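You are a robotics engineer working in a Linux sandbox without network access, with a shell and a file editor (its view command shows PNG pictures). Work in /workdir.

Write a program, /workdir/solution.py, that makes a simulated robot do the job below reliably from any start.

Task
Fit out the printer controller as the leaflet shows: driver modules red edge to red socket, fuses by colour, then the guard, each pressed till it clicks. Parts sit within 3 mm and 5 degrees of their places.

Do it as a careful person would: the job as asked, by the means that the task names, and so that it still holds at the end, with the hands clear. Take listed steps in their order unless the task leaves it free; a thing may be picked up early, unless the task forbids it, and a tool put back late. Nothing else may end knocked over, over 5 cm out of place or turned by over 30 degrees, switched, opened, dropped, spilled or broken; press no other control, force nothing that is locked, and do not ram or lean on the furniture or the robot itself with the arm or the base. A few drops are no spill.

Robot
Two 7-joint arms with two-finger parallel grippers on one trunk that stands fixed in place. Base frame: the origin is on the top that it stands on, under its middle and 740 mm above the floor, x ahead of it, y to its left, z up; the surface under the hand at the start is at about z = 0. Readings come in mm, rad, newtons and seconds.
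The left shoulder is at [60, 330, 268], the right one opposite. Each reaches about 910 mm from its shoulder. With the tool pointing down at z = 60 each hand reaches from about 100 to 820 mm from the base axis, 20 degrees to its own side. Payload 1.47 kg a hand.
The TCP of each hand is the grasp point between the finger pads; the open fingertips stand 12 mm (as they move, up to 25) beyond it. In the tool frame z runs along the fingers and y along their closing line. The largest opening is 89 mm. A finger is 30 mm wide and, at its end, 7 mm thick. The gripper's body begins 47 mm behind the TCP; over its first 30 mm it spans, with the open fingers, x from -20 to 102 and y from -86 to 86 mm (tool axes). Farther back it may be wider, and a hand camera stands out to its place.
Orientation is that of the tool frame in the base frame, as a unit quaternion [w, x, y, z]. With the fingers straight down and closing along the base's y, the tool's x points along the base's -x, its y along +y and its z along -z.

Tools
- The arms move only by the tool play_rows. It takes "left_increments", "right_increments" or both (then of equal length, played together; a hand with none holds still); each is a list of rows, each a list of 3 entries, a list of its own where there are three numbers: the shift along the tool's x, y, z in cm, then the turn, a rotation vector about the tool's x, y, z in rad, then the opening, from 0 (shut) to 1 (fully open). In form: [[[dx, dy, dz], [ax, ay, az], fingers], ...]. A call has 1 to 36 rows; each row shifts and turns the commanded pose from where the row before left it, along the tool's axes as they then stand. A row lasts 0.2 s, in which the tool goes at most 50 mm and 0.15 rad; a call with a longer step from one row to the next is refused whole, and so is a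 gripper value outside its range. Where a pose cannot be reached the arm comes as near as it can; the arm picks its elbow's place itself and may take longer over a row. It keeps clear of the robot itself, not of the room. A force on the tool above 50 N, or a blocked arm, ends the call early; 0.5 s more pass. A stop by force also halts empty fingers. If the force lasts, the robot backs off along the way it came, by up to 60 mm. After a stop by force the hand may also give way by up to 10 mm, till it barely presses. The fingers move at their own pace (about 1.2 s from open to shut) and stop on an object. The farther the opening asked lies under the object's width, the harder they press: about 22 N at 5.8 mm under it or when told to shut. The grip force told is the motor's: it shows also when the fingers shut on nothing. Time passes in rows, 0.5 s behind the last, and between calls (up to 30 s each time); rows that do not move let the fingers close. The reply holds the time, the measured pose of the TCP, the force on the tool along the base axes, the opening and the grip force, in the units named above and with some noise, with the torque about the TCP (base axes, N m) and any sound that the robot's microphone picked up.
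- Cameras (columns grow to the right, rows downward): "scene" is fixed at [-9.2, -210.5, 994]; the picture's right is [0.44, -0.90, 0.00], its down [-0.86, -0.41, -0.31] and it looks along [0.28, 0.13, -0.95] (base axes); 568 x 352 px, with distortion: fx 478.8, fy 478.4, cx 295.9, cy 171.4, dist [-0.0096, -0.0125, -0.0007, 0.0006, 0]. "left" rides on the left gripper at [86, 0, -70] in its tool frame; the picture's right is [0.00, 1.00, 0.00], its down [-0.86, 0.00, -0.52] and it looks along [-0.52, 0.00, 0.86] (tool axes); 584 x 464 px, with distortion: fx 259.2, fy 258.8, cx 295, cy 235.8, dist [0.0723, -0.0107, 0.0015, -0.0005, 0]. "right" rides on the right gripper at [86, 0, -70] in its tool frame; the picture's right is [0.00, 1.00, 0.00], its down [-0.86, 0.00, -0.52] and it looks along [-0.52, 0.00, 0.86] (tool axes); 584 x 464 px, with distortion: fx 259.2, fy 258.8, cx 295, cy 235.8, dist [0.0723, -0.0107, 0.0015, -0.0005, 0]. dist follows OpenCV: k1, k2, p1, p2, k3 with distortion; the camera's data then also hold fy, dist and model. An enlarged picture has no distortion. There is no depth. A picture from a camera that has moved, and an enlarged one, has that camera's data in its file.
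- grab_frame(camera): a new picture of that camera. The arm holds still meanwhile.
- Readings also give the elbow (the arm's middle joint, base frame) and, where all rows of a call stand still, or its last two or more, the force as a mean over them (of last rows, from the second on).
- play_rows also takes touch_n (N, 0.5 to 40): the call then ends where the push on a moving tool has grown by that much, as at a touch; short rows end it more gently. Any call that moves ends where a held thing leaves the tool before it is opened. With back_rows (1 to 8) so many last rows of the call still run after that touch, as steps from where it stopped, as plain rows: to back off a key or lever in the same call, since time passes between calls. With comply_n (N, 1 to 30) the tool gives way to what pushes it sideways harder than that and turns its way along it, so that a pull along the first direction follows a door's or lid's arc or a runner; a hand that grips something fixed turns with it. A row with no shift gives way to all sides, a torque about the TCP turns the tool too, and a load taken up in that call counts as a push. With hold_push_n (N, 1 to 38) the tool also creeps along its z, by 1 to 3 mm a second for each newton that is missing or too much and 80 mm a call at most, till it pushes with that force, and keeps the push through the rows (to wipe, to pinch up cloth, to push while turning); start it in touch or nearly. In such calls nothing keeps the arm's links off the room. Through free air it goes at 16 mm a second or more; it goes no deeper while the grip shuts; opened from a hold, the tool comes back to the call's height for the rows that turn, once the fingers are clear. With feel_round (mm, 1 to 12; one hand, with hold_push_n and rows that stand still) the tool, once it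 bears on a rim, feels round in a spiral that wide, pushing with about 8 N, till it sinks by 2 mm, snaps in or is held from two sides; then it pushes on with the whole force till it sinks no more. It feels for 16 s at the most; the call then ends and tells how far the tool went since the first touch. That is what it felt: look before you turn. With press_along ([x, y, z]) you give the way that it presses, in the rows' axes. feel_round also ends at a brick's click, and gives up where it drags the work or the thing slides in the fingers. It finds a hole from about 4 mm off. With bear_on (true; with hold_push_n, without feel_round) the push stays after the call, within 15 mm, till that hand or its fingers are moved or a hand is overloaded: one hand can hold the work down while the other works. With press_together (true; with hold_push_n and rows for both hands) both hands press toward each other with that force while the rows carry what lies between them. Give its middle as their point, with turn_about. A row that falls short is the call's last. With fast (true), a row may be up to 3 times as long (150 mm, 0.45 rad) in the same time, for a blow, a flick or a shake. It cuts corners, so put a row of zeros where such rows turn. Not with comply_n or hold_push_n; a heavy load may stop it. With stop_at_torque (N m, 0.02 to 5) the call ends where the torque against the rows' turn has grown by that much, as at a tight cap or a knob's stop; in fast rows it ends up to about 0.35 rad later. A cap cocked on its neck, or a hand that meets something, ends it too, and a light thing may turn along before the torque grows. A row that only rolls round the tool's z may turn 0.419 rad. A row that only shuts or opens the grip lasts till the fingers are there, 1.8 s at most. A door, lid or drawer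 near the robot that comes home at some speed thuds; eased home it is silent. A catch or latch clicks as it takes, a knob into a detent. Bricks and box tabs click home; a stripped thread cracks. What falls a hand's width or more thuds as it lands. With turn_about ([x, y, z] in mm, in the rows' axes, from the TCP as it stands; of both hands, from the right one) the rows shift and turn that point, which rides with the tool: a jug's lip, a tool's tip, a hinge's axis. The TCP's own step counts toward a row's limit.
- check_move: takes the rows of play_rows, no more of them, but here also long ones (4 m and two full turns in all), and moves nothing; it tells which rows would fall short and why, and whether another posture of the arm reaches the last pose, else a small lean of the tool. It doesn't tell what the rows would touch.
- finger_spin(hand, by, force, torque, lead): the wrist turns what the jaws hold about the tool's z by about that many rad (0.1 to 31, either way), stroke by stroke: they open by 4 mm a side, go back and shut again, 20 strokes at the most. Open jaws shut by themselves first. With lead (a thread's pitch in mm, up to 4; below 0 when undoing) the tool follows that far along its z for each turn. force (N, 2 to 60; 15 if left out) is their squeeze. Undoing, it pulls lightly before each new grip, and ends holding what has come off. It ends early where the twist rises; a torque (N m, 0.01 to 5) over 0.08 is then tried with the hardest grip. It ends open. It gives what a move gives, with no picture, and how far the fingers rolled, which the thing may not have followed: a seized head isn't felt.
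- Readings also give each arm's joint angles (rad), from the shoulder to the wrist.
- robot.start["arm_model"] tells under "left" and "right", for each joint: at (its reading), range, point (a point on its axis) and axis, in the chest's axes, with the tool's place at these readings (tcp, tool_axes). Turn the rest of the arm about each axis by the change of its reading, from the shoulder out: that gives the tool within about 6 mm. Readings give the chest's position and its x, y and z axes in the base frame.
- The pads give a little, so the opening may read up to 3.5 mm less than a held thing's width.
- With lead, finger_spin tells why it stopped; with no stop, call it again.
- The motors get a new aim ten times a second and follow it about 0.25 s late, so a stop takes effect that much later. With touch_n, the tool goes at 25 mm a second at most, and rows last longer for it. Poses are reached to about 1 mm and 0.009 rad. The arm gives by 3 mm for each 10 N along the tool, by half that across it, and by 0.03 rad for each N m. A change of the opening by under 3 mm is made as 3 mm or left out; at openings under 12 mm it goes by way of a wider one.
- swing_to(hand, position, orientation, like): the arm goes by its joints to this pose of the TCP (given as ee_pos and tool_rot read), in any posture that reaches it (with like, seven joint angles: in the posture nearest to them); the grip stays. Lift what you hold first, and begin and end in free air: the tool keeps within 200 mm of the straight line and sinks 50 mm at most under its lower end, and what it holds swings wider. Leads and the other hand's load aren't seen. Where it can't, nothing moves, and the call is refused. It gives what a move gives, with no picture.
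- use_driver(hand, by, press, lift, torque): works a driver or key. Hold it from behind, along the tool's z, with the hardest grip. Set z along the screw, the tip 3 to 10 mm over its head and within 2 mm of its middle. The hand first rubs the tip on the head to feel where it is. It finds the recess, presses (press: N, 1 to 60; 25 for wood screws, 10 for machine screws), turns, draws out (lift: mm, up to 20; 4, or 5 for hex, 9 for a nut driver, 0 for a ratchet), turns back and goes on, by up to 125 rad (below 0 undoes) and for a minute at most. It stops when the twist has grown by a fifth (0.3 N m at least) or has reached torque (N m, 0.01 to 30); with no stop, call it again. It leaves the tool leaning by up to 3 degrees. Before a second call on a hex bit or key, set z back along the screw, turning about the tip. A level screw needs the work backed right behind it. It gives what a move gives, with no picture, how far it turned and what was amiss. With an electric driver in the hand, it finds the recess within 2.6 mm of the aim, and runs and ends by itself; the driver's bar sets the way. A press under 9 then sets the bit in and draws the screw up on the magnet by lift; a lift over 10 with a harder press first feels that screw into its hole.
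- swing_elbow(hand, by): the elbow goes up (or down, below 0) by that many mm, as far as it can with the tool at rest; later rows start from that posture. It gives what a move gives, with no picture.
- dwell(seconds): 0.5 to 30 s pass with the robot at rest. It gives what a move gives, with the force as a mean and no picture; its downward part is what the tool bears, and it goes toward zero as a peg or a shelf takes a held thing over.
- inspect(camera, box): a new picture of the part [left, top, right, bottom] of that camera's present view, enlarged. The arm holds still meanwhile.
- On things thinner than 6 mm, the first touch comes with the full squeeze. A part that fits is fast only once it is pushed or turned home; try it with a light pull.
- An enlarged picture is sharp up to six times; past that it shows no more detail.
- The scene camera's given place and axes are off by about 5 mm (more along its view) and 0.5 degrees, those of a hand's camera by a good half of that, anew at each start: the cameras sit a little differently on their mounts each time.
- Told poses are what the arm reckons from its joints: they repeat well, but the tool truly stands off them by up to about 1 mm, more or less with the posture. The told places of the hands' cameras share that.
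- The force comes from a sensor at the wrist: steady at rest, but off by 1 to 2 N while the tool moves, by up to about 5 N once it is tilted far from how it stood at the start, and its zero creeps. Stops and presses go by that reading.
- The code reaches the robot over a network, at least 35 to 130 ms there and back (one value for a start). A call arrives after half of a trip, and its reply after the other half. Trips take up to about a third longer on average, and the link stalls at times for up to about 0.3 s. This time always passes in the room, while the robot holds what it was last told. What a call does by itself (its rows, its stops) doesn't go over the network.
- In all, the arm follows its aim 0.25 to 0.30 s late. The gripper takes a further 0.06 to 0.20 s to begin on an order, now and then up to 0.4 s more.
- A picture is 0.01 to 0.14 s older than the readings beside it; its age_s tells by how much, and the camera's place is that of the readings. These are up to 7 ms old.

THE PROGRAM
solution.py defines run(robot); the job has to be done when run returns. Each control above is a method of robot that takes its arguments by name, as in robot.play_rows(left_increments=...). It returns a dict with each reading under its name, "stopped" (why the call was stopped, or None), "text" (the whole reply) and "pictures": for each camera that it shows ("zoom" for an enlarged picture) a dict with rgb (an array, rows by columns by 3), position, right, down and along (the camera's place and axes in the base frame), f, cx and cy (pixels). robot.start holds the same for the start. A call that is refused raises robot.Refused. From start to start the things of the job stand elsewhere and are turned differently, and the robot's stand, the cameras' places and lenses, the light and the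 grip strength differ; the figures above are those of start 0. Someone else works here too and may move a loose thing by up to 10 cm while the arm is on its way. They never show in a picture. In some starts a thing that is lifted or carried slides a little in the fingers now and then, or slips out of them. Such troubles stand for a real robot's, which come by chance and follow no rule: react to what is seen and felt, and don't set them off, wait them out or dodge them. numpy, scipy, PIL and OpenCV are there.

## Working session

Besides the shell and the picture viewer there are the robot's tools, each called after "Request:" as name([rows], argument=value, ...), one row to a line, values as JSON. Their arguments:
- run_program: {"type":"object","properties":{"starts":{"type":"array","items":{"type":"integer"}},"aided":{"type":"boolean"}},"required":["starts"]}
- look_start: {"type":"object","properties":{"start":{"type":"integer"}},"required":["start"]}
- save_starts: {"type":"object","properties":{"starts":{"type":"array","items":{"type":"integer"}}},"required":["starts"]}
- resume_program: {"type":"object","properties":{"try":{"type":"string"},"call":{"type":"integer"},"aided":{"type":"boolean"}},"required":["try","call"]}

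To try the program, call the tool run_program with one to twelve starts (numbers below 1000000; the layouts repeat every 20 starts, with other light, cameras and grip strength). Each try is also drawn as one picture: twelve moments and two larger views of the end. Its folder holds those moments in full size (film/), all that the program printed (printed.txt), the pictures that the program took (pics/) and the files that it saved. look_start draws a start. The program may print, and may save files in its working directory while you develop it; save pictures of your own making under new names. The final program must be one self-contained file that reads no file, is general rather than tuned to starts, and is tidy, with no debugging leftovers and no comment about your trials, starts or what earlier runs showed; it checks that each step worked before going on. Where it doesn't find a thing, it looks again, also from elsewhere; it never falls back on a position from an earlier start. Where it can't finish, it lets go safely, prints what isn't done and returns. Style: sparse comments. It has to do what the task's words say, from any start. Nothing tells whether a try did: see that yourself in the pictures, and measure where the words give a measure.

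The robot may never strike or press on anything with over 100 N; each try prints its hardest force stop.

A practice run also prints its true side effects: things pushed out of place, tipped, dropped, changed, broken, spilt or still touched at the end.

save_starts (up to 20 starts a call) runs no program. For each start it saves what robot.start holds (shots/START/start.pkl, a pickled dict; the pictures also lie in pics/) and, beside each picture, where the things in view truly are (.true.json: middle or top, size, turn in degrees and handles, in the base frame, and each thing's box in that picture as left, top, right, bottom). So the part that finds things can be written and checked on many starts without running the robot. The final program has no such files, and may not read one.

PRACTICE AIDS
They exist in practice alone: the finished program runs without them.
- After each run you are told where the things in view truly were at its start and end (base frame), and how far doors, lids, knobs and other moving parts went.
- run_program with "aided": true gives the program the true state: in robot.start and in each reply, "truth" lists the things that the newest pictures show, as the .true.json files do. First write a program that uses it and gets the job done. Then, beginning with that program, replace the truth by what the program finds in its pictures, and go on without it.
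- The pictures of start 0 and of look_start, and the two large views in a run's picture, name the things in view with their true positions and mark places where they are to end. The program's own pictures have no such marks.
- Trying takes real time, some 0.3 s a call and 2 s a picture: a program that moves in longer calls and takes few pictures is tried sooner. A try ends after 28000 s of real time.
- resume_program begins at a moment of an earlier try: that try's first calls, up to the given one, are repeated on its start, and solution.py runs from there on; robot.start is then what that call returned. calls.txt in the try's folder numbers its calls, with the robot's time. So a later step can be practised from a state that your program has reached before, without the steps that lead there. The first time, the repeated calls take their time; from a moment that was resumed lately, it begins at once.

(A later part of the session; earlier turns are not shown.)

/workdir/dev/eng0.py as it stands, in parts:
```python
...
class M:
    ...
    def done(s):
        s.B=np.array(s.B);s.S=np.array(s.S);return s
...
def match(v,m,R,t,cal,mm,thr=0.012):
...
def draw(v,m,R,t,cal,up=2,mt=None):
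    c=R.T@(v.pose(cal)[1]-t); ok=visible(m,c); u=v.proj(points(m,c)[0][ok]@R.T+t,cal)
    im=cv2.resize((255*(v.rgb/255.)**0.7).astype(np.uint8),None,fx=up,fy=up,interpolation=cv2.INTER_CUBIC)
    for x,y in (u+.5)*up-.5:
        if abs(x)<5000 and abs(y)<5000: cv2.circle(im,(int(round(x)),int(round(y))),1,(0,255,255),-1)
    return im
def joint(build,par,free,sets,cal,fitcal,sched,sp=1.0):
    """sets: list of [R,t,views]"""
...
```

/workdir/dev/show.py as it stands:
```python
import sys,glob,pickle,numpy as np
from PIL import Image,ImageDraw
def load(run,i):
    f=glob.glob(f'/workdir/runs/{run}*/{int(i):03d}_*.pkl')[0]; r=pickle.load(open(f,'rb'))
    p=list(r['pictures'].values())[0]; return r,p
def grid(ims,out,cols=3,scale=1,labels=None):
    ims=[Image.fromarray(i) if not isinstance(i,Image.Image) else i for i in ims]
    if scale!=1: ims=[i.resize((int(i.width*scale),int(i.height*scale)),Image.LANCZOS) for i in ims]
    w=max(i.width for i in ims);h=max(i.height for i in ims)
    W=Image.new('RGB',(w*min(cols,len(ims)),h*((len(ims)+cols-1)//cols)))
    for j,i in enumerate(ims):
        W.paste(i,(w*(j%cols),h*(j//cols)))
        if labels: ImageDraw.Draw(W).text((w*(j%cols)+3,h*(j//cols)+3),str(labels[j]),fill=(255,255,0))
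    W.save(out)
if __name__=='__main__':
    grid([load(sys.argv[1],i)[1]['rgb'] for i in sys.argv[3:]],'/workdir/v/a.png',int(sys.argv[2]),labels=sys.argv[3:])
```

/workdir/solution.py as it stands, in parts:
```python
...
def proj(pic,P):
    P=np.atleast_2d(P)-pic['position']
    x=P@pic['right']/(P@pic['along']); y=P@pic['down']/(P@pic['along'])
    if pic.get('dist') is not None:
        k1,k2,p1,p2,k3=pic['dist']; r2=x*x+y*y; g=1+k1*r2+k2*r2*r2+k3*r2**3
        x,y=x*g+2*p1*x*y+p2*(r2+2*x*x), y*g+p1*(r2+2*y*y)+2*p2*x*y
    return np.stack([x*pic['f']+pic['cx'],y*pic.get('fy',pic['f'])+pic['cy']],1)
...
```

View /workdir/v/a.png

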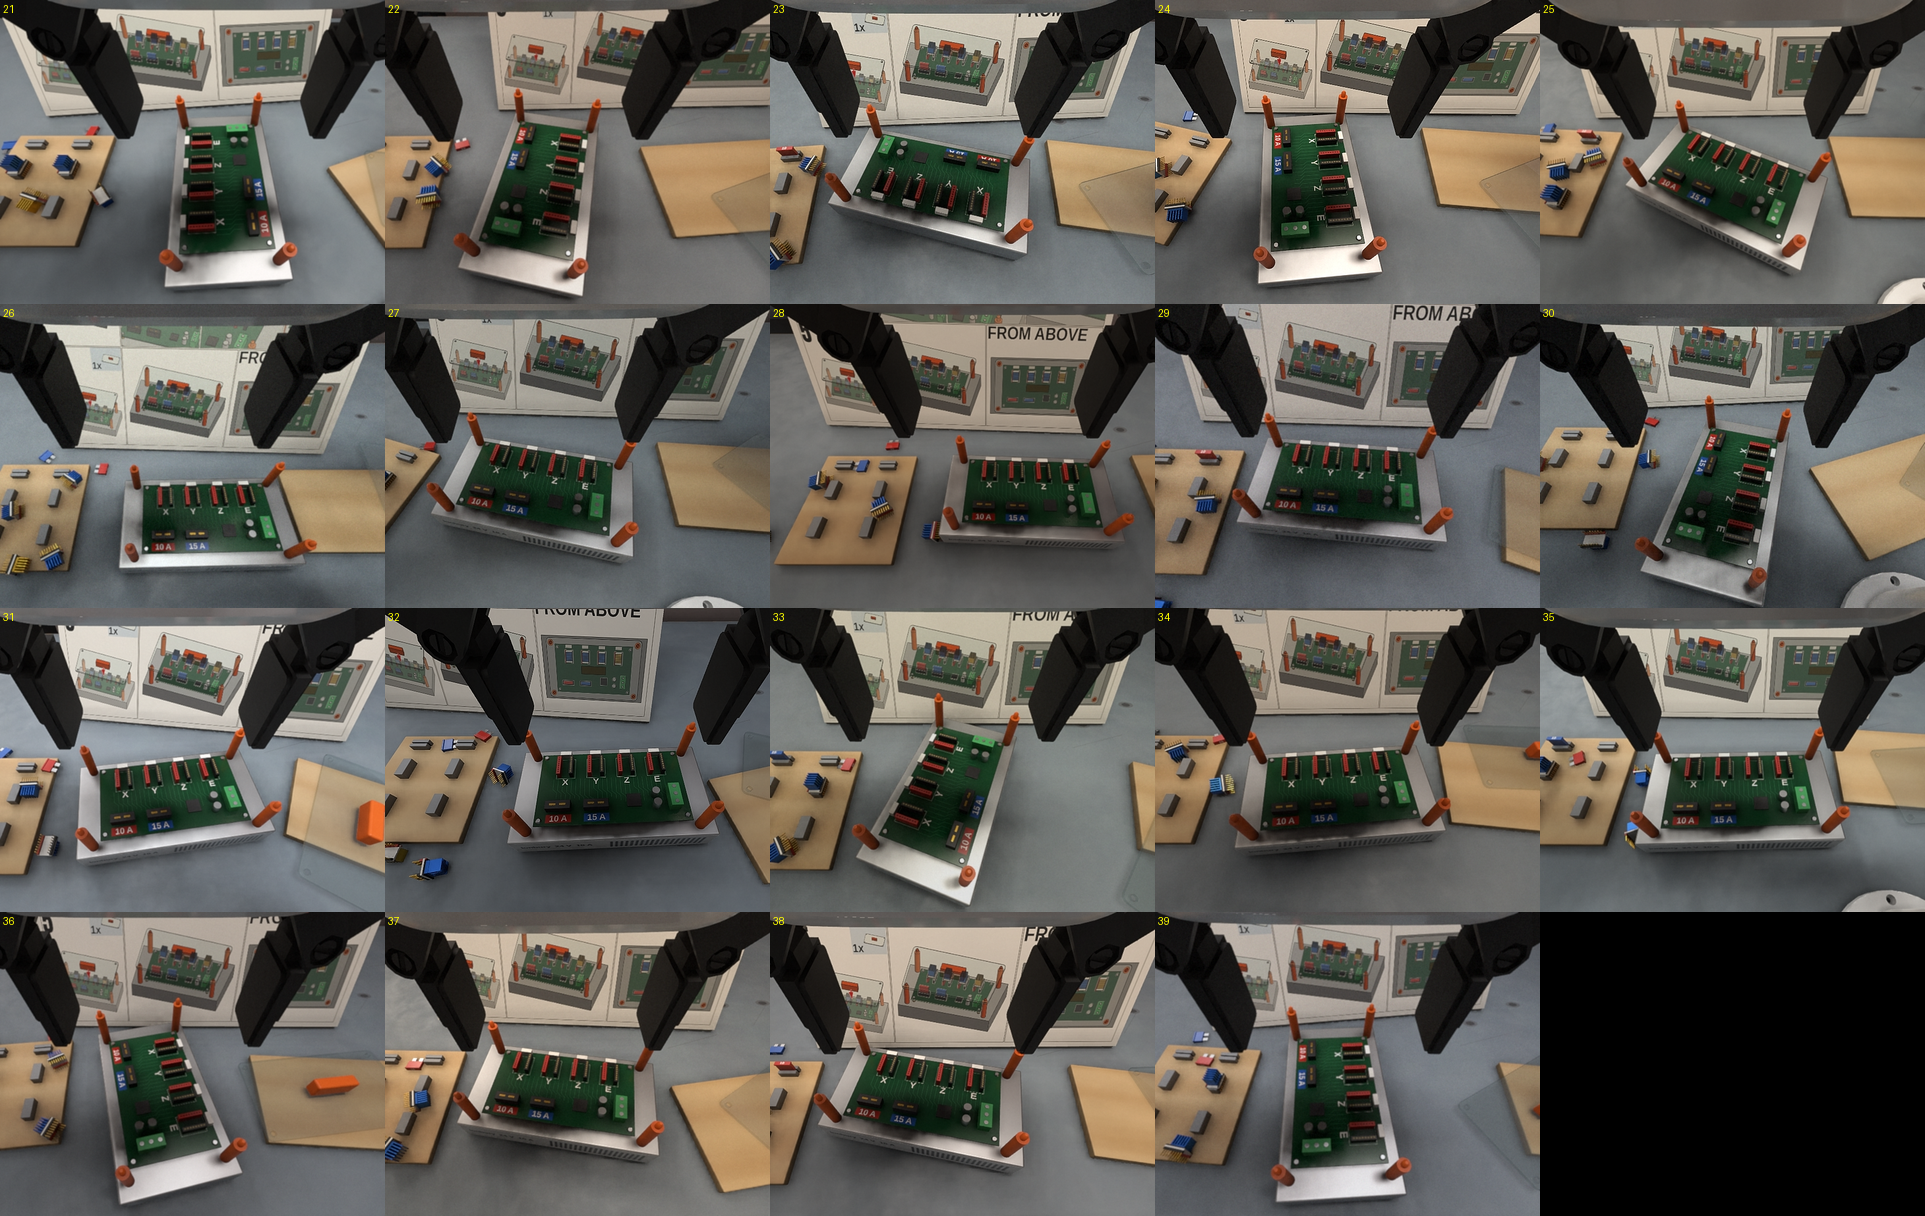

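View /workdir/v/b.png

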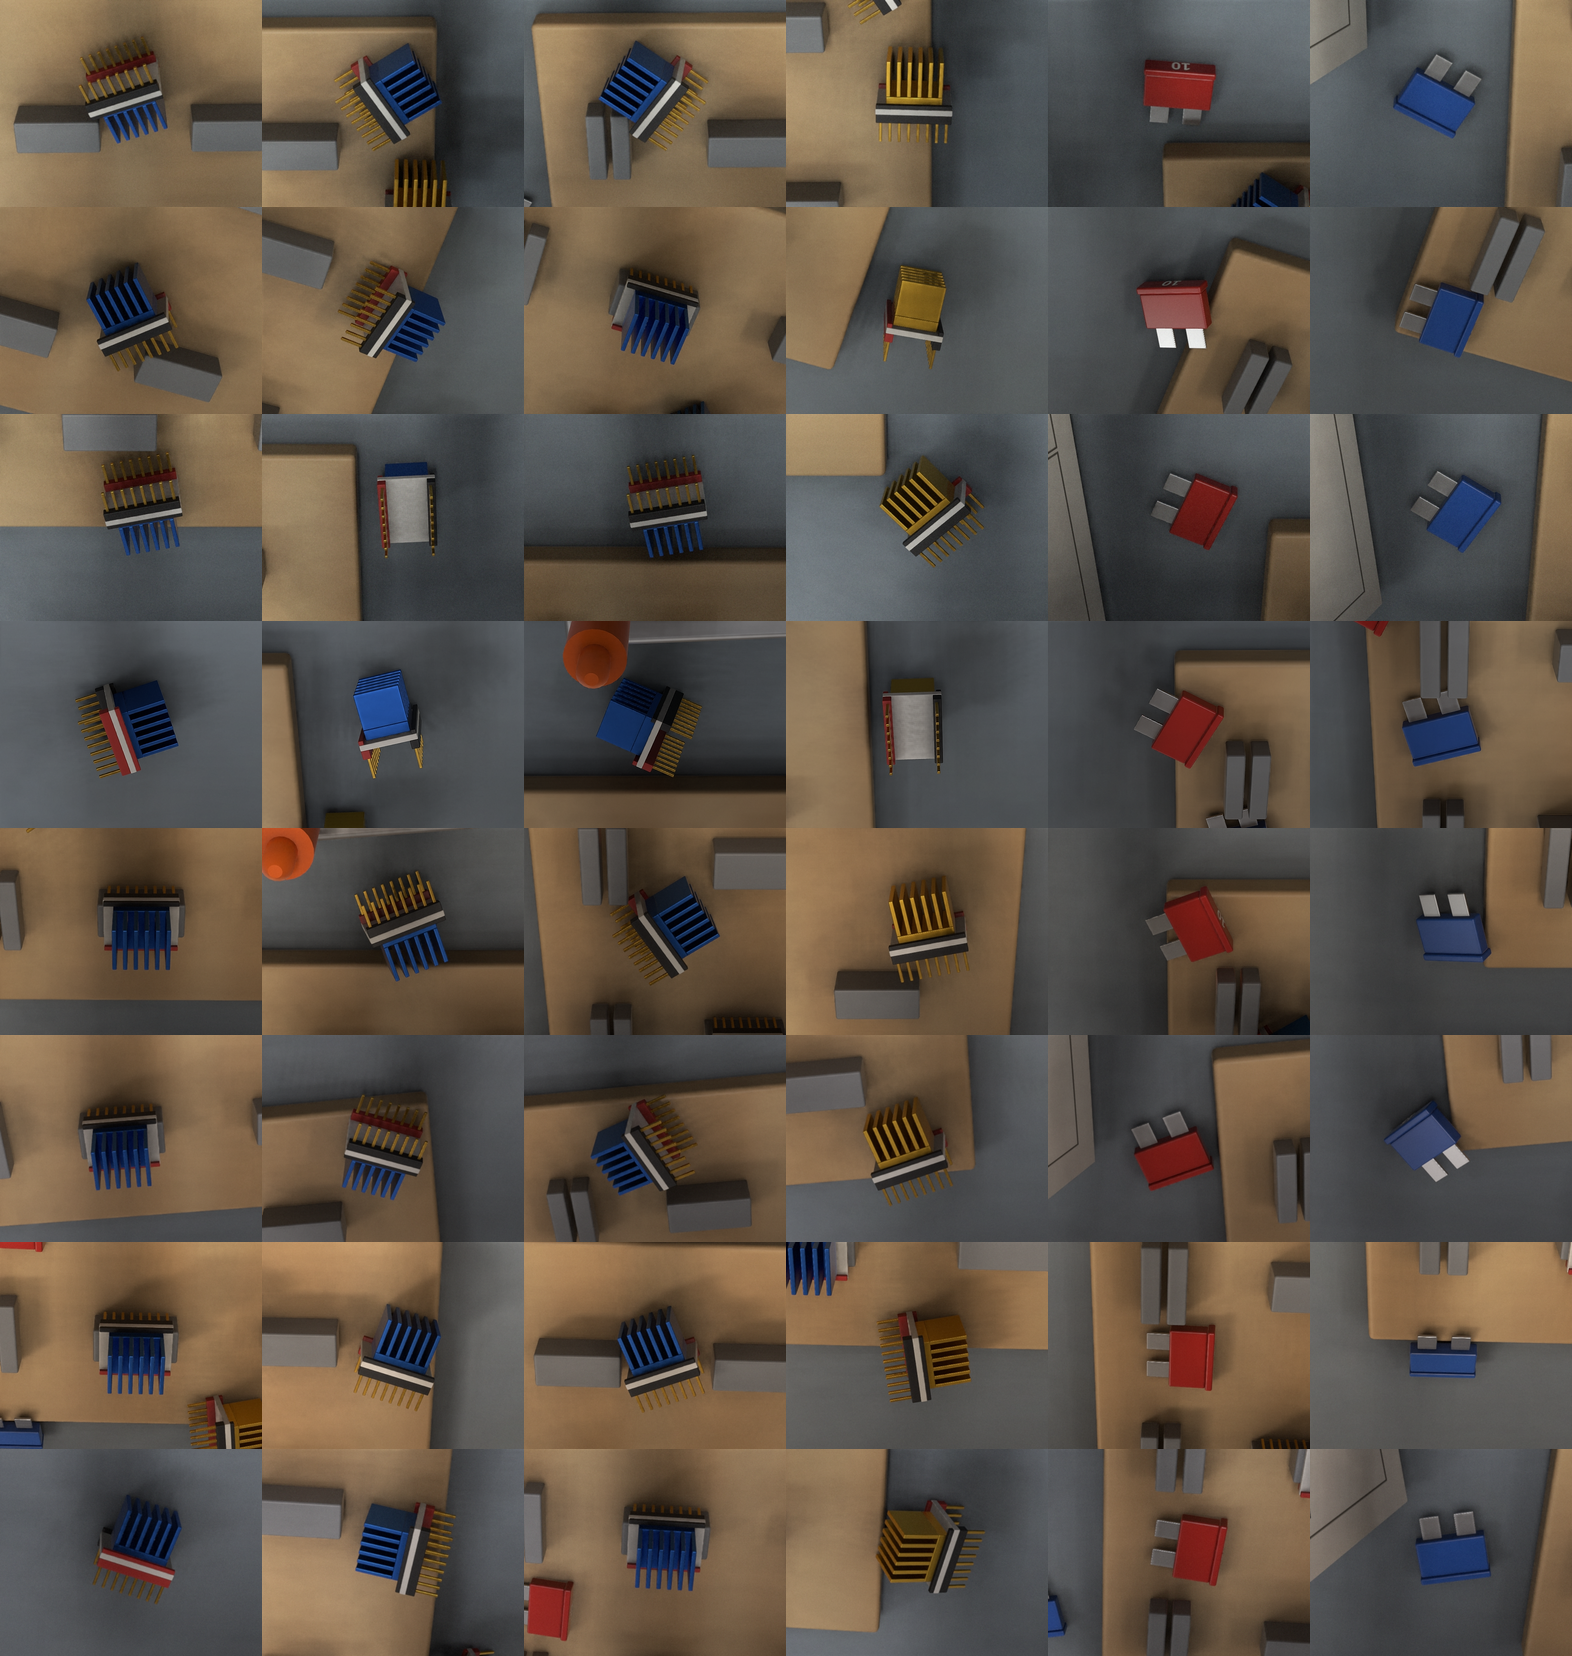

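```bash
cd /workdir/dev
cat > p1_geo.py <<'EOF'
"""Fits out the printer controller: four driver modules, two fuses, then the guard.

Lengths are in mm. Poses are 4x4 matrices. Things are modelled as sets of boxes; they are found
by colour, measured by fitting the models' edges to enlarged pictures, and turned upright by
setting them down and gripping them anew.
"""
import itertools

import cv2
import numpy as np
from scipy.optimize import least_squares
from scipy.spatial.transform import Rotation

X, Y, Z = EYE = np.eye(3)
rad, norm, inv = np.radians, np.linalg.norm, np.linalg.inv
rng = np.random.default_rng(0)


# ---------------------------------------------------------------- geometry

def turn(vector):
    return Rotation.from_rotvec(vector).as_matrix()


def turn_vector(R):
    return Rotation.from_matrix(R).as_rotvec()


def unit(v):
    return v / (norm(v, axis=-1, keepdims=True) + 1e-12)


def angle(a, b):
    return np.degrees(np.arccos(np.clip(np.sum(unit(a) * unit(b), -1), -1, 1)))


def pose(R=EYE, t=(0, 0, 0)):
    R, t = np.asarray(R, float), np.asarray(t, float)
    T = np.zeros(np.broadcast_shapes(R.shape[:-2], t.shape[:-1]) + (4, 4))
    T[..., :3, :3], T[..., :3, 3], T[..., 3, 3] = R, t, 1
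    return T


def shift(t):
    return pose(EYE, t)


def apply(T, points):
    return np.asarray(points, float) @ T[:3, :3].T + T[:3, 3]


def nudge(T, step, about):
    """T shifted by step[:3] and turned by step[3:] round its own point `about`."""
    R = turn(step[..., 3:]) @ T[..., :3, :3]
    return pose(R, T[..., :3, 3] + (T[..., :3, :3] - R) @ about + step[..., :3])


def apart(A, B, about=(0, 0, 0)):
    return (norm(apply(A, about) - apply(B, about)),
            np.degrees(norm(turn_vector(A[:3, :3].T @ B[:3, :3]))))


def align(a, b):
    """The least turn that takes direction a to b."""
    return turn(unit(np.cross(a, b)) * rad(angle(a, b)))


def sphere(n):
    k = np.arange(n) + 0.5
    z, a = 1 - 2 * k / n, k * np.pi * (3 - 5 ** 0.5)
    return np.stack([np.sqrt(1 - z * z) * np.cos(a), np.sqrt(1 - z * z) * np.sin(a), z], 1)


def grid(*axes):
    return np.stack(np.meshgrid(*axes, indexing="ij"), -1).reshape(-1, len(axes)).astype(float)


def ray_hits(origins, ways, boxes):
    """How far each ray runs to each box (centre, half size); inf where it misses."""
    near, far = -np.inf, np.inf
    for k in range(3):
        rate = 1 / np.where(np.abs(ways[:, k]) < 1e-9, 1e-9, ways[:, k])[:, None]
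        middle = (boxes[:, k] - origins[:, k, None]) * rate
        reach = boxes[:, 3 + k] * np.abs(rate)
        near, far = np.maximum(near, middle - reach), np.minimum(far, middle + reach)
    return np.where((near <= far) & (far > 0), near, np.inf)


EOF
cat > p2_models.py <<'EOF'
# ---------------------------------------------------------------- models

PAINTS = ["blue", "gold", "red", "black", "grey", "pins", "green", "orange", "wood", "paper",
          "not green", "not wood", "not paper"]
DIRECTIONS = sphere(500)


class Model:
    """Boxes, with sample points along their edges and painted points on their faces."""

    def __init__(self, name, spacing, centre=(0, 0, 0)):
        self.name, self.spacing, self.centre = name, spacing, np.array(centre, float)
        self.boxes, self.edges = np.zeros((0, 6)), np.zeros((0, 13))
        self.painted, self.marks, self.faces = np.zeros((0, 7)), np.zeros((0, 4)), None

    def line(self, middle, along, half, n1, n2, rounding=0.0):
        n = max(1, round(2 * half / self.spacing))
        half = max(half - 0.3 - rounding, 0.01)
        rows = [[*(middle + along * half * ((2 * k + 1) / n - 1)), *along, *n1, *n2, rounding]
                for k in range(n)]
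        self.edges = np.vstack([self.edges, rows])

    def box(self, centre, size, paint=None, rounding=0.0, edges="all"):
        centre, half = np.array(centre, float), np.array(size) / 2
        self.boxes = np.vstack([self.boxes, [*centre, *half]])
        if paint:
            self.paint(centre, size, paint)
        for a, i, j in itertools.product(range(3), (-1, 1), (-1, 1)):
            n1, n2 = EYE[a - 1] * i, EYE[a - 2] * j
            if edges == "all" or edges == "upper" and min(n1[2], n2[2]) >= 0 or edges == "upright" and a == 2:
                self.line(centre + (n1 + n2) * half, EYE[a], half[a], n1, n2, rounding)

    def paint(self, centre, size, paint):
        self.painted = np.vstack([self.painted, [*centre, *np.array(size) / 2, PAINTS.index(paint)]])

    def outline(self, centre, width, length):
        for side in (-1, 1):
            self.line(np.array(centre) + Y * side * length / 2, X, width / 2, Z, Z)
            self.line(np.array(centre) + X * side * width / 2, Y, length / 2, Z, Z)

    def mark(self, points, paint):
        points = np.atleast_2d(points)
        self.marks = np.vstack([self.marks, np.c_[points, np.full(len(points), PAINTS.index(paint))]])

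    def seen_from(self, ways):
        """For each viewing direction the painted points in sight: x, y, z, paint (-1 pads)."""
        if len(self.marks):
            return np.broadcast_to(self.marks, (len(ways),) + self.marks.shape)
        if self.faces is None:
            reach = (norm(np.abs(self.painted[:, :3] - self.centre) + self.painted[:, 3:6], axis=1)).max()
            sheet = grid(*[np.linspace(-reach, reach, 34)] * 2, [-60])
            seen = []
            for way in DIRECTIONS:
                origins = self.centre + sheet @ align(Z, way).T
                runs = ray_hits(origins, np.tile(way, (len(sheet), 1)), self.painted)
                hit = np.isfinite(runs.min(1))
                seen.append(np.c_[origins[hit] + runs.min(1)[hit, None] * way,
                                  self.painted[runs.argmin(1)[hit], 6]])
            self.faces = np.full((len(seen), max(map(len, seen)), 4), -1, np.float32)
            for face, points in zip(self.faces, seen):
                face[:len(points)] = points
        return self.faces[(ways @ DIRECTIONS.T).argmax(1)]

    def contour(self, eye):
        """The edge points that are in sight from `eye`, and their directions."""
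        at, along, n1, n2 = (self.edges[:, k:k + 3] for k in (0, 3, 6, 9))
        ray = unit(eye - at)
        f1, f2 = (ray * n1).sum(1), (ray * n2).sum(1)
        out = unit(np.cross(along, ray))
        out *= np.sign((out * (n1 + n2)).sum(1))[:, None]
        out = np.where(((f1 > 0) & (f2 > 0))[:, None], unit(n1 + n2), out)
        ok = np.maximum(f1, f2) > 0.1
        ok[ok] = np.isinf(ray_hits((at + 0.06 * (n1 + n2))[ok], ray[ok], self.boxes)).all(1)
        return (at + self.edges[:, 12:] * (out - n1 - n2))[ok], along[ok]


def make_module(colour):
    """Origin between the headers' undersides; the red edge lies at -x."""
    m = Model(colour + " module", 1.2, (0, 0, 10.6))
    m.box((0, 0, 3.3), (15.2, 20.3, 1.6), "grey", 0.1)
    for side, paint in ((-1, "red"), (1, "black")):
        m.box((6.35 * side, 0, 1.25), (2.5, 20.3, 2.5), paint, 0.1)
        m.box((6.9 * side, 0, 4.6), (1.4, 20.3, 1.0), paint, 0.1)
        m.paint((6.35 * side, 0, -3), (0.64, 18.4, 6), "pins")
        for k in range(8):
            m.box((6.35 * side, 2.54 * (k - 3.5), -3), (0.64, 0.64, 6), edges="upright")
    m.box((0, 0, 5.1), (12, 15, 2), rounding=0.1)
    for k in range(6):
        m.box((0, 2.8 * (k - 2.5), 11.6), (12, 1, 11), rounding=0.1)
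    m.paint((0, 0, 10.6), (12, 15, 13), colour)
    return m


def make_fuse(colour):
    """Origin under the body, between the blades."""
    m = Model(colour + " fuse", 0.8, (0, 0, 6.3))
    m.box((0, 0, 5.25), (18, 4, 10.5), colour, 0.4)
    m.box((0, 0, 11.5), (19, 5, 2), colour, 0.4)
    for side in (-1, 1):
        m.box((4.65 * side, 0, -3.25), (5.2, 0.65, 6.5), "grey", 0.1)
    return m


EOF
cat > p3_vis.py <<'EOF'
# ---------------------------------------------------------------- vision

def ramp(value, low, high):
    return np.clip((value - low) / (high - low), 0, 1)


def colours(rgb):
    """How much each pixel looks like each colour, from 0 to 1."""
    r, g, b = cv2.split(cv2.GaussianBlur(rgb, (0, 0), 1.0))

    def over(p, q):
        return (p - q) / (p + q + 10)

    warm, yellow = over(r, g), over(g, b)
    low, high = np.minimum(np.minimum(r, g), b), np.maximum(np.maximum(r, g), b)
    return {"blue": ramp(over(b, r), 0.17, 0.3) * ramp(over(b, g), 0.06, 0.15),
            "gold": ramp(yellow, 0.3, 0.42) * ramp(warm, 0.33, 0.25) * ramp(warm, -0.05, 0.02),
            "red": ramp(warm, 0.2, 0.32) * ramp(yellow - 0.15 * warm, 0.16, 0.06),
            "green": ramp(over(g, np.maximum(r, b)), 0.06, 0.16),
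            "orange": ramp(warm, 0.22, 0.3) * ramp(yellow, 0.1, 0.2),
            "wood": ramp(over(r, b), 0.1, 0.18) * ramp(yellow, 0.42, 0.34) * ramp(warm, 0.28, 0.22),
            "plain": ramp(over(high, low), 0.25, 0.15),
            "paper": ramp(over(r, b), -0.05, -0.01) * ramp(over(high, low), 0.18, 0.12) * ramp(low, 45, 65),
            "light": high / np.median(high)}


class View:
    """An enlarged picture, its camera's pose, and what stands in the way of sight."""

    def __init__(self, picture, correction=np.eye(4), gains=1.0, screens=()):
        u, _, v = np.linalg.svd(np.stack([picture[k] for k in ("right", "down", "along")], 1))
        self.told = pose(u @ v, picture["position"])
        self.pose = self.told @ correction
        self.f, self.middle = picture["f"], np.array([picture["cx"], picture["cy"]])
        self.rgb = (picture["rgb"] * gains).astype(np.float32)
        self.size = np.array(self.rgb.shape[1::-1])
        self.soft = cv2.GaussianBlur(np.sqrt(self.rgb / 255), (0, 0), 0.8)
        self.colour = colours(self.rgb)
        self.screens, self.maps = list(screens), None

    @property
    def eye(self):
        return self.pose[:3, 3]

    def project(self, points):
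        q = (points - self.eye) @ self.pose[:3, :3]
        return q[..., :2] / np.maximum(q[..., 2:], 1) * self.f + self.middle

    def ray(self, pixels):
        flat = (np.asarray(pixels, float) - self.middle) / self.f
        return unit(np.concatenate([flat, np.ones_like(flat[..., :1])], -1) @ self.pose[:3, :3].T)

    def on_level(self, pixels, z):
        ray = self.ray(pixels)
        return self.eye + ray * (z - self.eye[2]) / np.minimum(ray[..., 2:], -0.05)

    def inside(self, pixels, margin=0):
        return ((pixels >= margin) & (pixels <= self.size - 1 - margin)).all(-1)

    def clear(self, points):
        ok = np.ones(len(points), bool)
        for T, boxes in self.screens:
            back = inv(T)
            origins = apply(back, points)
            runs = ray_hits(origins, unit(apply(back, self.eye) - origins), boxes)
            ok &= (runs > norm(points - self.eye, axis=1)[:, None]).all(1)
        return ok

    def paint_maps(self, depth):
        """Per paint, the evidence of each pixel; none where something nearer than `depth` hides it."""
        if self.maps is None:
            c, scale = self.colour, self.f / depth
            dark = ramp(c["light"], 0.75, 0.5)
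            maps = {k: 2 * c[k] - 1 for k in ("blue", "gold", "red", "green", "orange", "wood", "paper")}
            maps.update({"not " + k: -c[k] for k in ("green", "wood", "paper")})
            maps["black"] = c["plain"] * (0.3 + 1.2 * dark) - 0.8
            maps["grey"] = c["plain"] * (1.1 - 0.3 * dark) - 0.8
            maps["pins"] = np.minimum(1, 3.5 * cv2.GaussianBlur(c["gold"], (0, 0), 0.8 * scale)) - 0.5
            pixels = grid(np.arange(2, self.size[1], 4), np.arange(2, self.size[0], 4))[:, ::-1]
            free = self.clear(self.eye + self.ray(pixels) * depth).reshape(-1, len(range(2, self.size[0], 4)))
            free = cv2.resize(free.astype(np.float32), tuple(self.size))
            stack = [cv2.GaussianBlur(maps[k], (0, 0), max(0.7, 0.3 * scale)) * free for k in PAINTS]
            self.maps = np.pad(np.stack(stack), ((0, 1), (1, 1), (1, 1)))
        return self.maps

    def blobs(self, colour, level, least, most):
        """The middles (on that level) of the patches of a colour with an area in that range."""
        mask = cv2.morphologyEx((self.colour[colour] > 0.5).astype(np.uint8), cv2.MORPH_OPEN, np.ones((2, 2)))
        _, _, stats, middles = cv2.connectedComponentsWithStats(mask)
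        found = []
        for k in 1 + np.argsort(-stats[1:, cv2.CC_STAT_AREA]):
            at = self.on_level(middles[k], level)
            if least <= stats[k, cv2.CC_STAT_AREA] * (norm(at - self.eye) / self.f) ** 2 <= most:
                found.append(at)
        return found


def paint_score(model, poses, views):
    total = np.zeros(len(poses))
    for view in views:
        local = (inv(view.pose) @ poses).astype(np.float32)
        centres = local[:, :3, :3] @ model.centre + local[:, :3, 3]
        maps = view.paint_maps(np.median(norm(centres, axis=1)))
        ways = np.einsum("nji,nj->ni", local[:, :3, :3], unit(centres))
        for k in range(0, len(poses), 500):
            part, seen = local[k:k + 500], model.seen_from(ways[k:k + 500])
            q = seen[..., :3] @ part[:, :3, :3].transpose(0, 2, 1) + part[:, None, :3, 3]
            at = np.clip(q[..., :2] / np.maximum(q[..., 2:], 1) * view.f + view.middle + 1.5, 0, view.size + 1)
            at = at.astype(int)
            total[k:k + 500] += maps[seen[..., 3].astype(int), at[..., 1], at[..., 0]].sum(1)
    return total


def climb(model, T, views, spread, rounds=7, count=120):
    """The pose near T whose paints agree best with the pictures. Rows of `spread` are search steps."""
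    for k in range(rounds):
        steps = rng.normal(size=(count, len(spread))) @ spread * 0.72 ** k
        steps[0] = 0
        scores = paint_score(model, nudge(T, steps, model.centre), views)
        T = nudge(T, steps[np.argsort(-scores)[:count // 12]].mean(0), model.centre)
    return T, paint_score(model, T[None], views)[0]


def edge_matches(model, T, view, reach):
    """Model edge points, the picture's edges within `reach` mm of them, and how many were sought."""
    points, along = model.contour(apply(inv(T), view.eye))
    world = apply(T, points)
    scale = view.f / norm(apply(T, model.centre) - view.eye)
    span = max(2, round(reach * scale))
    at = view.project(world)
    way = view.project(world + along @ T[:3, :3].T) - at
    ok = view.inside(at, span + 3) & (norm(way, axis=1) > 0.3 * scale) & view.clear(world)
    points, at, way = points[ok], at[ok], unit(way[ok])
    normal = way[:, ::-1] * (-1, 1)
    if not len(at):
        return points, at, normal, 0
    steps = np.arange(-span - 2, span + 3)
    profile = 0
    for slide in (-0.25 * scale, 0, 0.25 * scale):
        where = (at[:, None] + steps[:, None] * normal[:, None] + slide * way[:, None]).astype(np.float32)
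        profile = profile + cv2.remap(view.soft, where, None, cv2.INTER_LINEAR) / 3
    slope = norm(profile[:, 2:] - profile[:, :-2], axis=2) / 2
    peak = (slope[:, 1:-1] >= slope[:, 2:]) & (slope[:, 1:-1] > slope[:, :-2])
    best = (np.minimum(slope[:, 1:-1], 0.05) * peak * np.exp(-1.5 * (steps[2:-2] / span) ** 2)).argmax(1)
    rows = np.arange(len(best))
    before, top, after = (slope[rows, best + k] for k in range(3))
    offset = steps[2:-2][best] + 0.5 * (before - after) / np.minimum(before - 2 * top + after, -1e-6)
    ok = (top > 0.012) & peak[rows, best]
    return points[ok], (at + offset[:, None] * normal)[ok], normal[ok], len(at)


def fit_edges(model, T, views, reaches=(1.2, 0.8, 0.6, 0.4, 0.3), free=np.eye(6), firmness=1e-3):
    """T refined on the pictures' edges, and the share of the model's edges that they bear out."""
    start = T
    for reach in reaches:
        matches = [edge_matches(model, T, view, reach) for view in views]
        for _ in range(3):
            rows, misses, pixel = [], [], []
            for view, (points, at, normal, _) in zip(views, matches):
                world = apply(T, points)
                across = unit(np.cross(view.ray(at), view.ray(at + normal[:, ::-1] * (1, -1))))
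                rows.append(np.c_[across, np.cross(world - apply(T, model.centre), across)] @ free.T)
                misses.append(((view.eye - world) * across).sum(1))
                pixel.append(norm(world - view.eye, axis=1) / view.f)
            rows, misses, pixel = map(np.concatenate, (rows, misses, pixel))
            weights = 1 / (1 + (3 * misses / reach) ** 2) ** 2
            drift = np.r_[apply(T, model.centre) - apply(start, model.centre),
                          turn_vector(T[:3, :3] @ start[:3, :3].T)]
            prior = free * (firmness * np.array([1, 1, 1, 100, 100, 100]))
            step = np.linalg.solve((rows.T * weights) @ rows + prior @ free.T,
                                   (rows.T * weights) @ misses - prior @ drift)
            T = nudge(T, step @ free, model.centre)
    sought = sum(match[3] for match in matches)
    return T, (np.abs(misses) < 0.06 + 0.7 * pixel).sum() / max(sought, 60)


HALF_TURN = pose(turn(Z * np.pi))
ATTITUDES = np.array([turn(Z * a) @ align(up, Z) for up in sphere(150) for a in rad(np.arange(0, 360, 15))])


def search_steps(model, T, view, size):
    depth = unit(apply(T, model.centre) - view.eye)
    return np.vstack([np.diag([1.3, 1.3, 1.3, 0.12, 0.12, 0.12]), [*(5 * depth), 0, 0, 0]]) * size


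def settle(model, T, views, size=1.0):
    """A part's pose near T: the pose, its share of edges and its paint score."""
    T = climb(model, T, views, search_steps(model, T, views[0], size))[0]
    T, share = fit_edges(model, T, views)
    both = np.stack([T, T @ HALF_TURN])
    scores = paint_score(model, both, views)
    return both[scores.argmax()], share, scores.max() / len(views)


def find_part(model, near, views):
    """As settle, for a part in any attitude whose coloured body is seen at `near`."""
    poses = pose(ATTITUDES, near - ATTITUDES @ model.centre)
    chosen = []
    for k in np.argsort(-paint_score(model, poses, views))[:400]:
        if all(apart(poses[k], other)[1] > 28 for other in chosen):
            chosen.append(poses[k])
            if len(chosen) == 12:
                break
    rough = [climb(model, T, views, search_steps(model, T, views[0], 1.2), 5, 96) for T in chosen]
    rough.sort(key=lambda found: -found[1])
    return max((settle(model, T, views, 0.6) for T, _ in rough[:5]), key=merit)


def merit(found):
    return found[1] * max(found[2], 0) ** 0.5


EOF
cat > t_common.py <<'EOF'
import sys,glob,pickle,time,os
sys.path.insert(0,'/workdir/dev')
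for _p in sorted(glob.glob('/workdir/dev/p[0-9]_*.py')): exec(compile(open(_p).read(),_p,'exec'))
from show import grid as mosaic, load
def L(s,name,k=0):
    f=sorted(glob.glob(f'/workdir/runs/00[56]_start{s}/*_{name}.pkl'))
    f=[x for x in f if not '005_start30' in x][k]
    r=pickle.load(open(f,'rb')); return r,list(r['pictures'].values())[0]
def start_of(s): return pickle.load(open(sorted(glob.glob(f'/workdir/runs/00[56]_start{s}/start.pkl'))[-1],'rb'))
def overlay(v,items,up=1,crop=None):
    im=cv2.resize((255*(np.clip(v.rgb,0,255)/255.)**0.7).astype(np.uint8),None,fx=up,fy=up,interpolation=cv2.INTER_CUBIC)
    for m,T in items:
        P=apply(T,m.contour(apply(inv(T),v.eye))[0]); P=P[v.clear(P)]
        for x,y in (v.project(P)+.5)*up-.5:
            if abs(x)<5000 and abs(y)<5000: cv2.circle(im,(int(round(x)),int(round(y))),1,(0,255,255),-1)
    if crop: 
        h,w=im.shape[:2]; im=im[int(h*crop):int(h*(1-crop)),int(w*crop):int(w*(1-crop))]
    return np.ascontiguousarray(im)
EOF
cat > t_dims.py <<'EOF'
from t_common import *
par,cal,_=pickle.load(open('ctl2.pkl','rb'))
C=pose(turn(cal[3:]),cal[:3])
M={'blue driver module':make_module('blue'),'gold driver module':make_module('gold'),'red blade fuse':make_fuse('red'),'blue blade fuse':make_fuse('blue')}
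T0=[t for t in pickle.load(open(glob.glob('/workdir/runs/004*/000_*.pkl')[0],'rb'))['truth']]
parts=[('blue driver module',[270,28,16]),('blue driver module',[219,-19,16]),('blue driver module',[305,-15,22]),('gold driver module',[233,91,11]),('red blade fuse',[315,7,11]),('blue blade fuse',[345,45,20])]
out=[];ims=[]
for i,(n,c) in enumerate(parts):
    V=[View(load('004',25+3*i+k)[1],C) for k in range(3)]
    t=time.time(); m=M[n]
    near=min(V[0].blobs(n.split()[0],c[2],40,900),key=lambda p:norm(p-c))
    T,sh,sc=find_part(m,near,V[:1]); T2,sh2=fit_edges(m,T,V)
    print(n,c,apply(T,[0,0,5.5]).round(1),round(sh,2),round(sc),apply(T2,[0,0,5.5]).round(1),round(sh2,2),T2[2,:3].round(2),round(time.time()-t,1))
    out.append((n,T2)); ims.append(overlay(V[0],[(m,T2)],2,0.2))
mosaic(ims,'/workdir/v/a.png',3,0.8); pickle.dump(out,open('parts0.pkl','wb'))
EOF
python3 t_dims.py
```

```text
blue driver module [270, 28, 16] [279.   28.3   3.3] 0.47 169 [279.1  28.3   3.3] 0.24 [ 0.92 -0.22 -0.34] 0.4
blue driver module [219, -19, 16] [ 2.297e+02 -1.690e+01 -2.000e-01] 0.32 97 [ 2.298e+02 -1.680e+01 -2.000e-01] 0.19 [ 0.96 -0.27 -0.02] 0.3
blue driver module [305, -15, 22] [304.9 -13.8  20.3] 0.73 150 [304.9 -13.8  20.5] 0.52 [0.01 0.04 1.  ] 0.3
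gold driver module [233, 91, 11] [230.7  92.   11.4] 0.87 157 [230.5  92.   11.7] 0.74 [0.94 0.21 0.28] 0.4
red blade fuse [315, 7, 11] [319.6  10.5   3.9] 0.6 282 [319.5  10.5   4. ] 0.25 [-0.12  0.99  0.06] 0.4
blue blade fuse [345, 45, 20] [344.   46.5  21.6] 0.53 193 [343.8  46.4  22. ] 0.31 [ 0.06 -0.01  1.  ] 0.4
```

View /workdir/v/a.png

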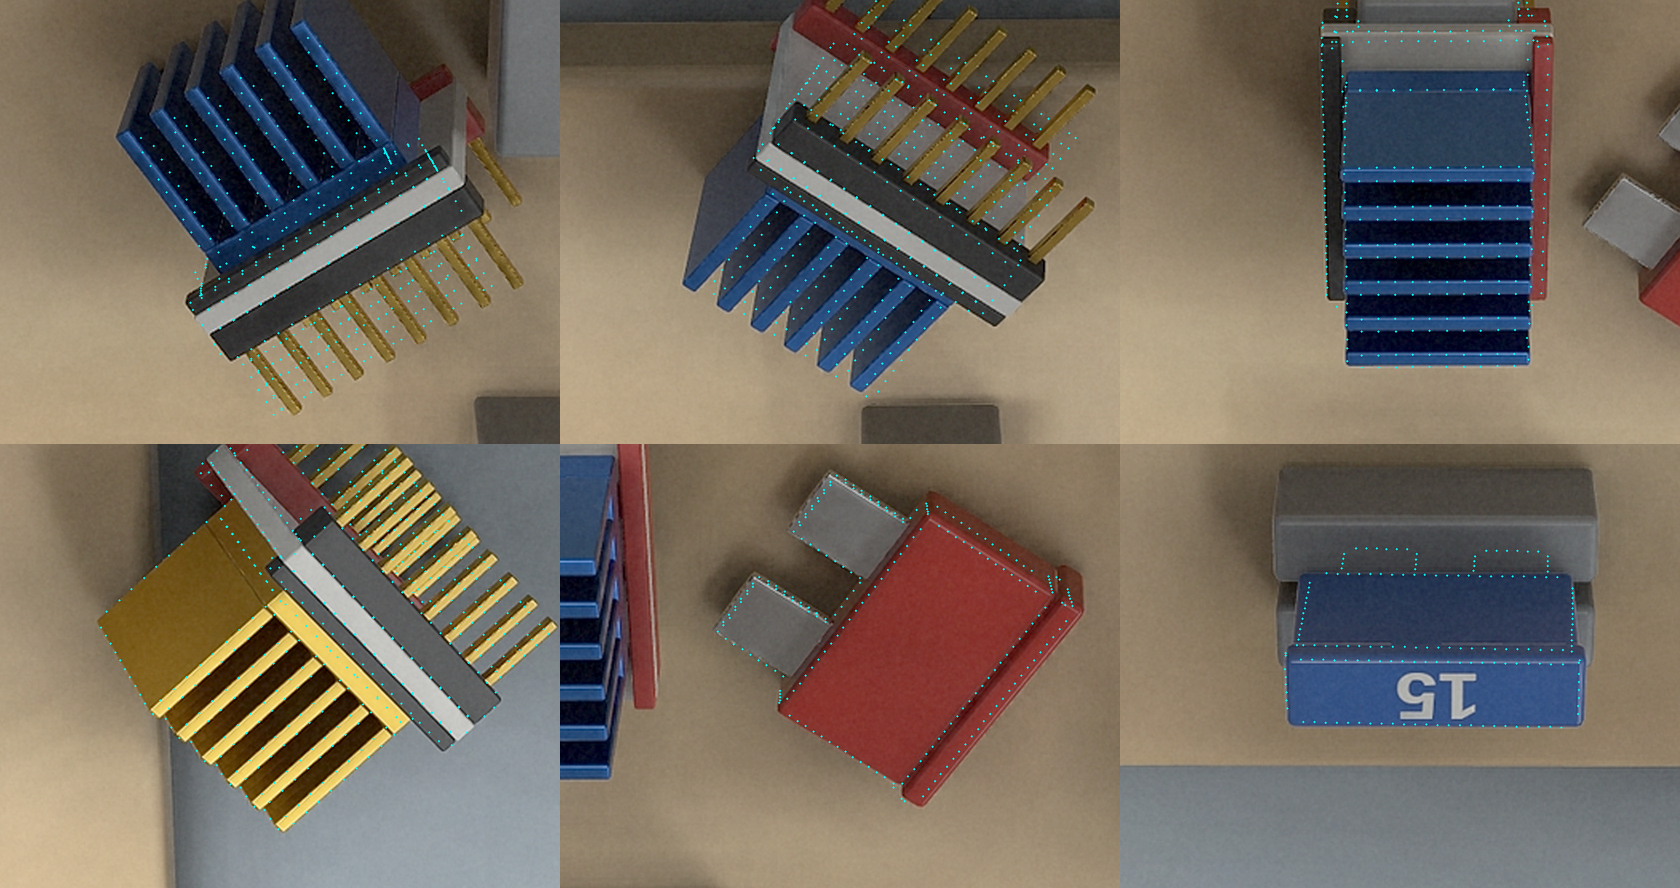

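```bash
cd /workdir/dev; python3 - <<'EOF'
s=open('p3_vis.py').read()
s=s.replace("total[k:k + 500] += maps[seen[..., 3].astype(int), at[..., 1], at[..., 0]].sum(1)","total[k:k + 500] += area[k:k + 500] * maps[seen[..., 3].astype(int), at[..., 1], at[..., 0]].sum(1)")
s=s.replace("""        ways = np.einsum""","""        area = np.ones(len(poses)) if len(model.marks) else (view.depth / norm(centres, axis=1)) ** 2
        ways = np.einsum""")
s=s.replace("            c, scale = self.colour, self.f / depth\n","            c, scale, self.depth = self.colour, self.f / depth, depth\n")
s=s.replace("self.screens, self.maps = list(screens), None","self.screens, self.maps, self.depth = list(screens), None, None")
open('p3_vis.py','w').write(s)
s=open('t_dims.py').read()
s=s.replace("find_part(m,near,V[:1])","find_part(m,near,V)")
open('t_dims.py','w').write(s)
EOF
python3 t_dims.py; cat > m_parts.py <<'EOF'
from eng0 import *
par0,cal,_=pickle.load(open('ctl2.pkl','rb')); P=pickle.load(open('parts0.pkl','rb'))
def mod(p,m):
    z1=p['hh']; z2=z1+p['pt']
    m.box([0,0,(z1+z2)/2],[p['W'],p['L'],p['pt']],0.1)
    for s in (-1,1):
        m.box([s*p['hx'],0,z1/2],[p['hw'],p['hl'],z1],.1)
        m.box([s*p['sx'],0,z2+p['sh']/2],[p['sw'],p['sl'],p['sh']],.1)
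        for k in range(8): m.box([s*p['px'],(k-3.5)*2.54,-p['pl']/2],[p['pw'],p['pw'],p['pl']],0.05)
    m.box([0,0,z2+p['bh']/2],[p['kw'],p['kl'],p['bh']],.15)
    for k in range(6): m.box([0,(k-2.5)*(p['kl']-p['ft'])/5,z2+(p['bh']+p['kh'])/2],[p['kw'],p['ft'],p['kh']-p['bh']],.15)
    return m.done()
def fuse(p,m):
    m.box([0,0,p['bh']/2],[p['bw'],p['bt'],p['bh']],.4)
    m.box([0,0,p['bh']+p['ch']/2],[p['cw'],p['ct'],p['ch']],.4)
    for s in (-1,1): m.box([s*p['x'],0,-p['l']/2],[p['w'],p['t'],p['l']],.1)
    return m.done()
ims=[]
for b,par,ids in ((mod,dict(hh=2.5,pt=1.6,W=15.2,L=20.3,hx=6.35,hw=2.5,hl=20.3,sx=6.9,sh=1,sw=1.4,sl=20.3,px=6.35,pl=6,pw=.64,bh=2,kw=12,kl=15,ft=1,kh=13),[0,1,2,3]),(fuse,dict(bh=10.5,bw=18,bt=4,ch=2,cw=19,ct=5,x=4.65,l=6.5,w=5.2,t=.65),[4,5])):
    sets=[]
    for i in ids:
        for k in range(3): sets.append([P[i][1][:3,:3].copy(),P[i][1][:3,3].copy(),[View(*load('004',25+3*i+k),'left')]])
    joint(b,par,[],sets,cal,False,[.8,.6],1)
    par,_=joint(b,par,list(par),sets,cal,False,[.6,.5,.4,.3,.3],1)
    print({k:round(float(v),2) for k,v in par.items()})
    for s in sets: print((s[1]+s[0]@[0,0,5.5]).round(2),s[0][2].round(3))
    m=b(par,M()); ims+=[draw(s[2][0],m,s[0],s[1],cal,2)[180:-180,230:-230] for s in sets[1::3]]
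grid(ims,'/workdir/v/a.png',3,.8)
EOF
python3 m_parts.py | grep -v med
```

```text
blue driver module [270, 28, 16] [267.7  29.   17. ] 0.71 128 [267.7  28.9  17. ] 0.71 [ 0.99 -0.   -0.13] 1.0
blue driver module [219, -19, 16] [216.8 -17.5  16.9] 0.32 36 [216.7 -17.4  16.9] 0.32 [ 0.19 -0.97 -0.13] 0.8
blue driver module [305, -15, 22] [302.7 -13.8  22.5] 0.65 143 [302.8 -13.8  22.5] 0.65 [-0.01 -0.01  1.  ] 0.7
gold driver module [233, 91, 11] [230.5  92.   11.7] 0.73 101 [230.5  92.   11.7] 0.74 [0.94 0.21 0.28] 0.9
red blade fuse [315, 7, 11] [314.4  10.6  12.3] 0.72 226 [314.4  10.6  12.3] 0.71 [-0.01 -1.    0.05] 0.8
blue blade fuse [345, 45, 20] [343.   46.   23.2] 0.62 168 [343.   45.9  23.2] 0.6 [ 0.01 -0.01  1.  ] 0.8
{'hh': 2.51, 'pt': 1.58, 'W': 15.31, 'L': 20.41, 'hx': 6.52, 'hw': 2.2, 'hl': 20.16, 'sx': 6.99, 'sh': 1.18, 'sw': 1.33, 'sl': 20.17, 'px': 6.36, 'pl': 5.97, 'pw': 0.7, 'bh': 2.79, 'kw': 11.99, 'kl': 15.02, 'ft': 1.15, 'kh': 12.88}
[267.56  29.05  17.45] [ 0.991  0.002 -0.131]
[267.54  28.75  17.28] [ 0.992  0.004 -0.126]
[267.77  28.89  16.99] [ 0.992 -0.001 -0.126]
[218.05 -17.56  14.74] [ 0.195 -0.974 -0.118]
[216.62 -18.52  18.46] [ 0.166 -0.975 -0.15 ]
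[220.63 -18.28  25.15] [ 0.229 -0.962 -0.151]
[302.96 -13.64  22.91] [-0.006  0.001  1.   ]
[302.67 -13.86  22.54] [-0.004 -0.002  1.   ]
[302.59 -13.82  22.12] [-0.002 -0.005  1.   ]
[230.53  91.93  11.8 ] [0.938 0.207 0.278]
[230.35  92.11  11.76] [0.937 0.21  0.277]
[230.52  91.99  11.67] [0.937 0.212 0.277]
{'bh': 9.52, 'bw': 16.76, 'bt': 3.51, 'ch': 1.67, 'cw': 17.3, 'ct': 4.8, 'x': 4.18, 'l': 5.82, 'w': 4.7, 't': 0.13}
[305.76  10.88  26.82] [-0.024 -0.998  0.057]
[ 3.1458e+02 -2.0000e-02  2.5110e+01] [ 0.004 -0.999  0.05 ]
[323.05   9.06  26.87] [ 0.017 -0.998  0.052]
[334.81  46.25  37.35] [-0.012  0.004  1.   ]
[342.99  35.11  36.04] [-0.002 -0.001  1.   ]
[351.29  44.15  37.67] [-0.003 -0.012  1.   ]
```

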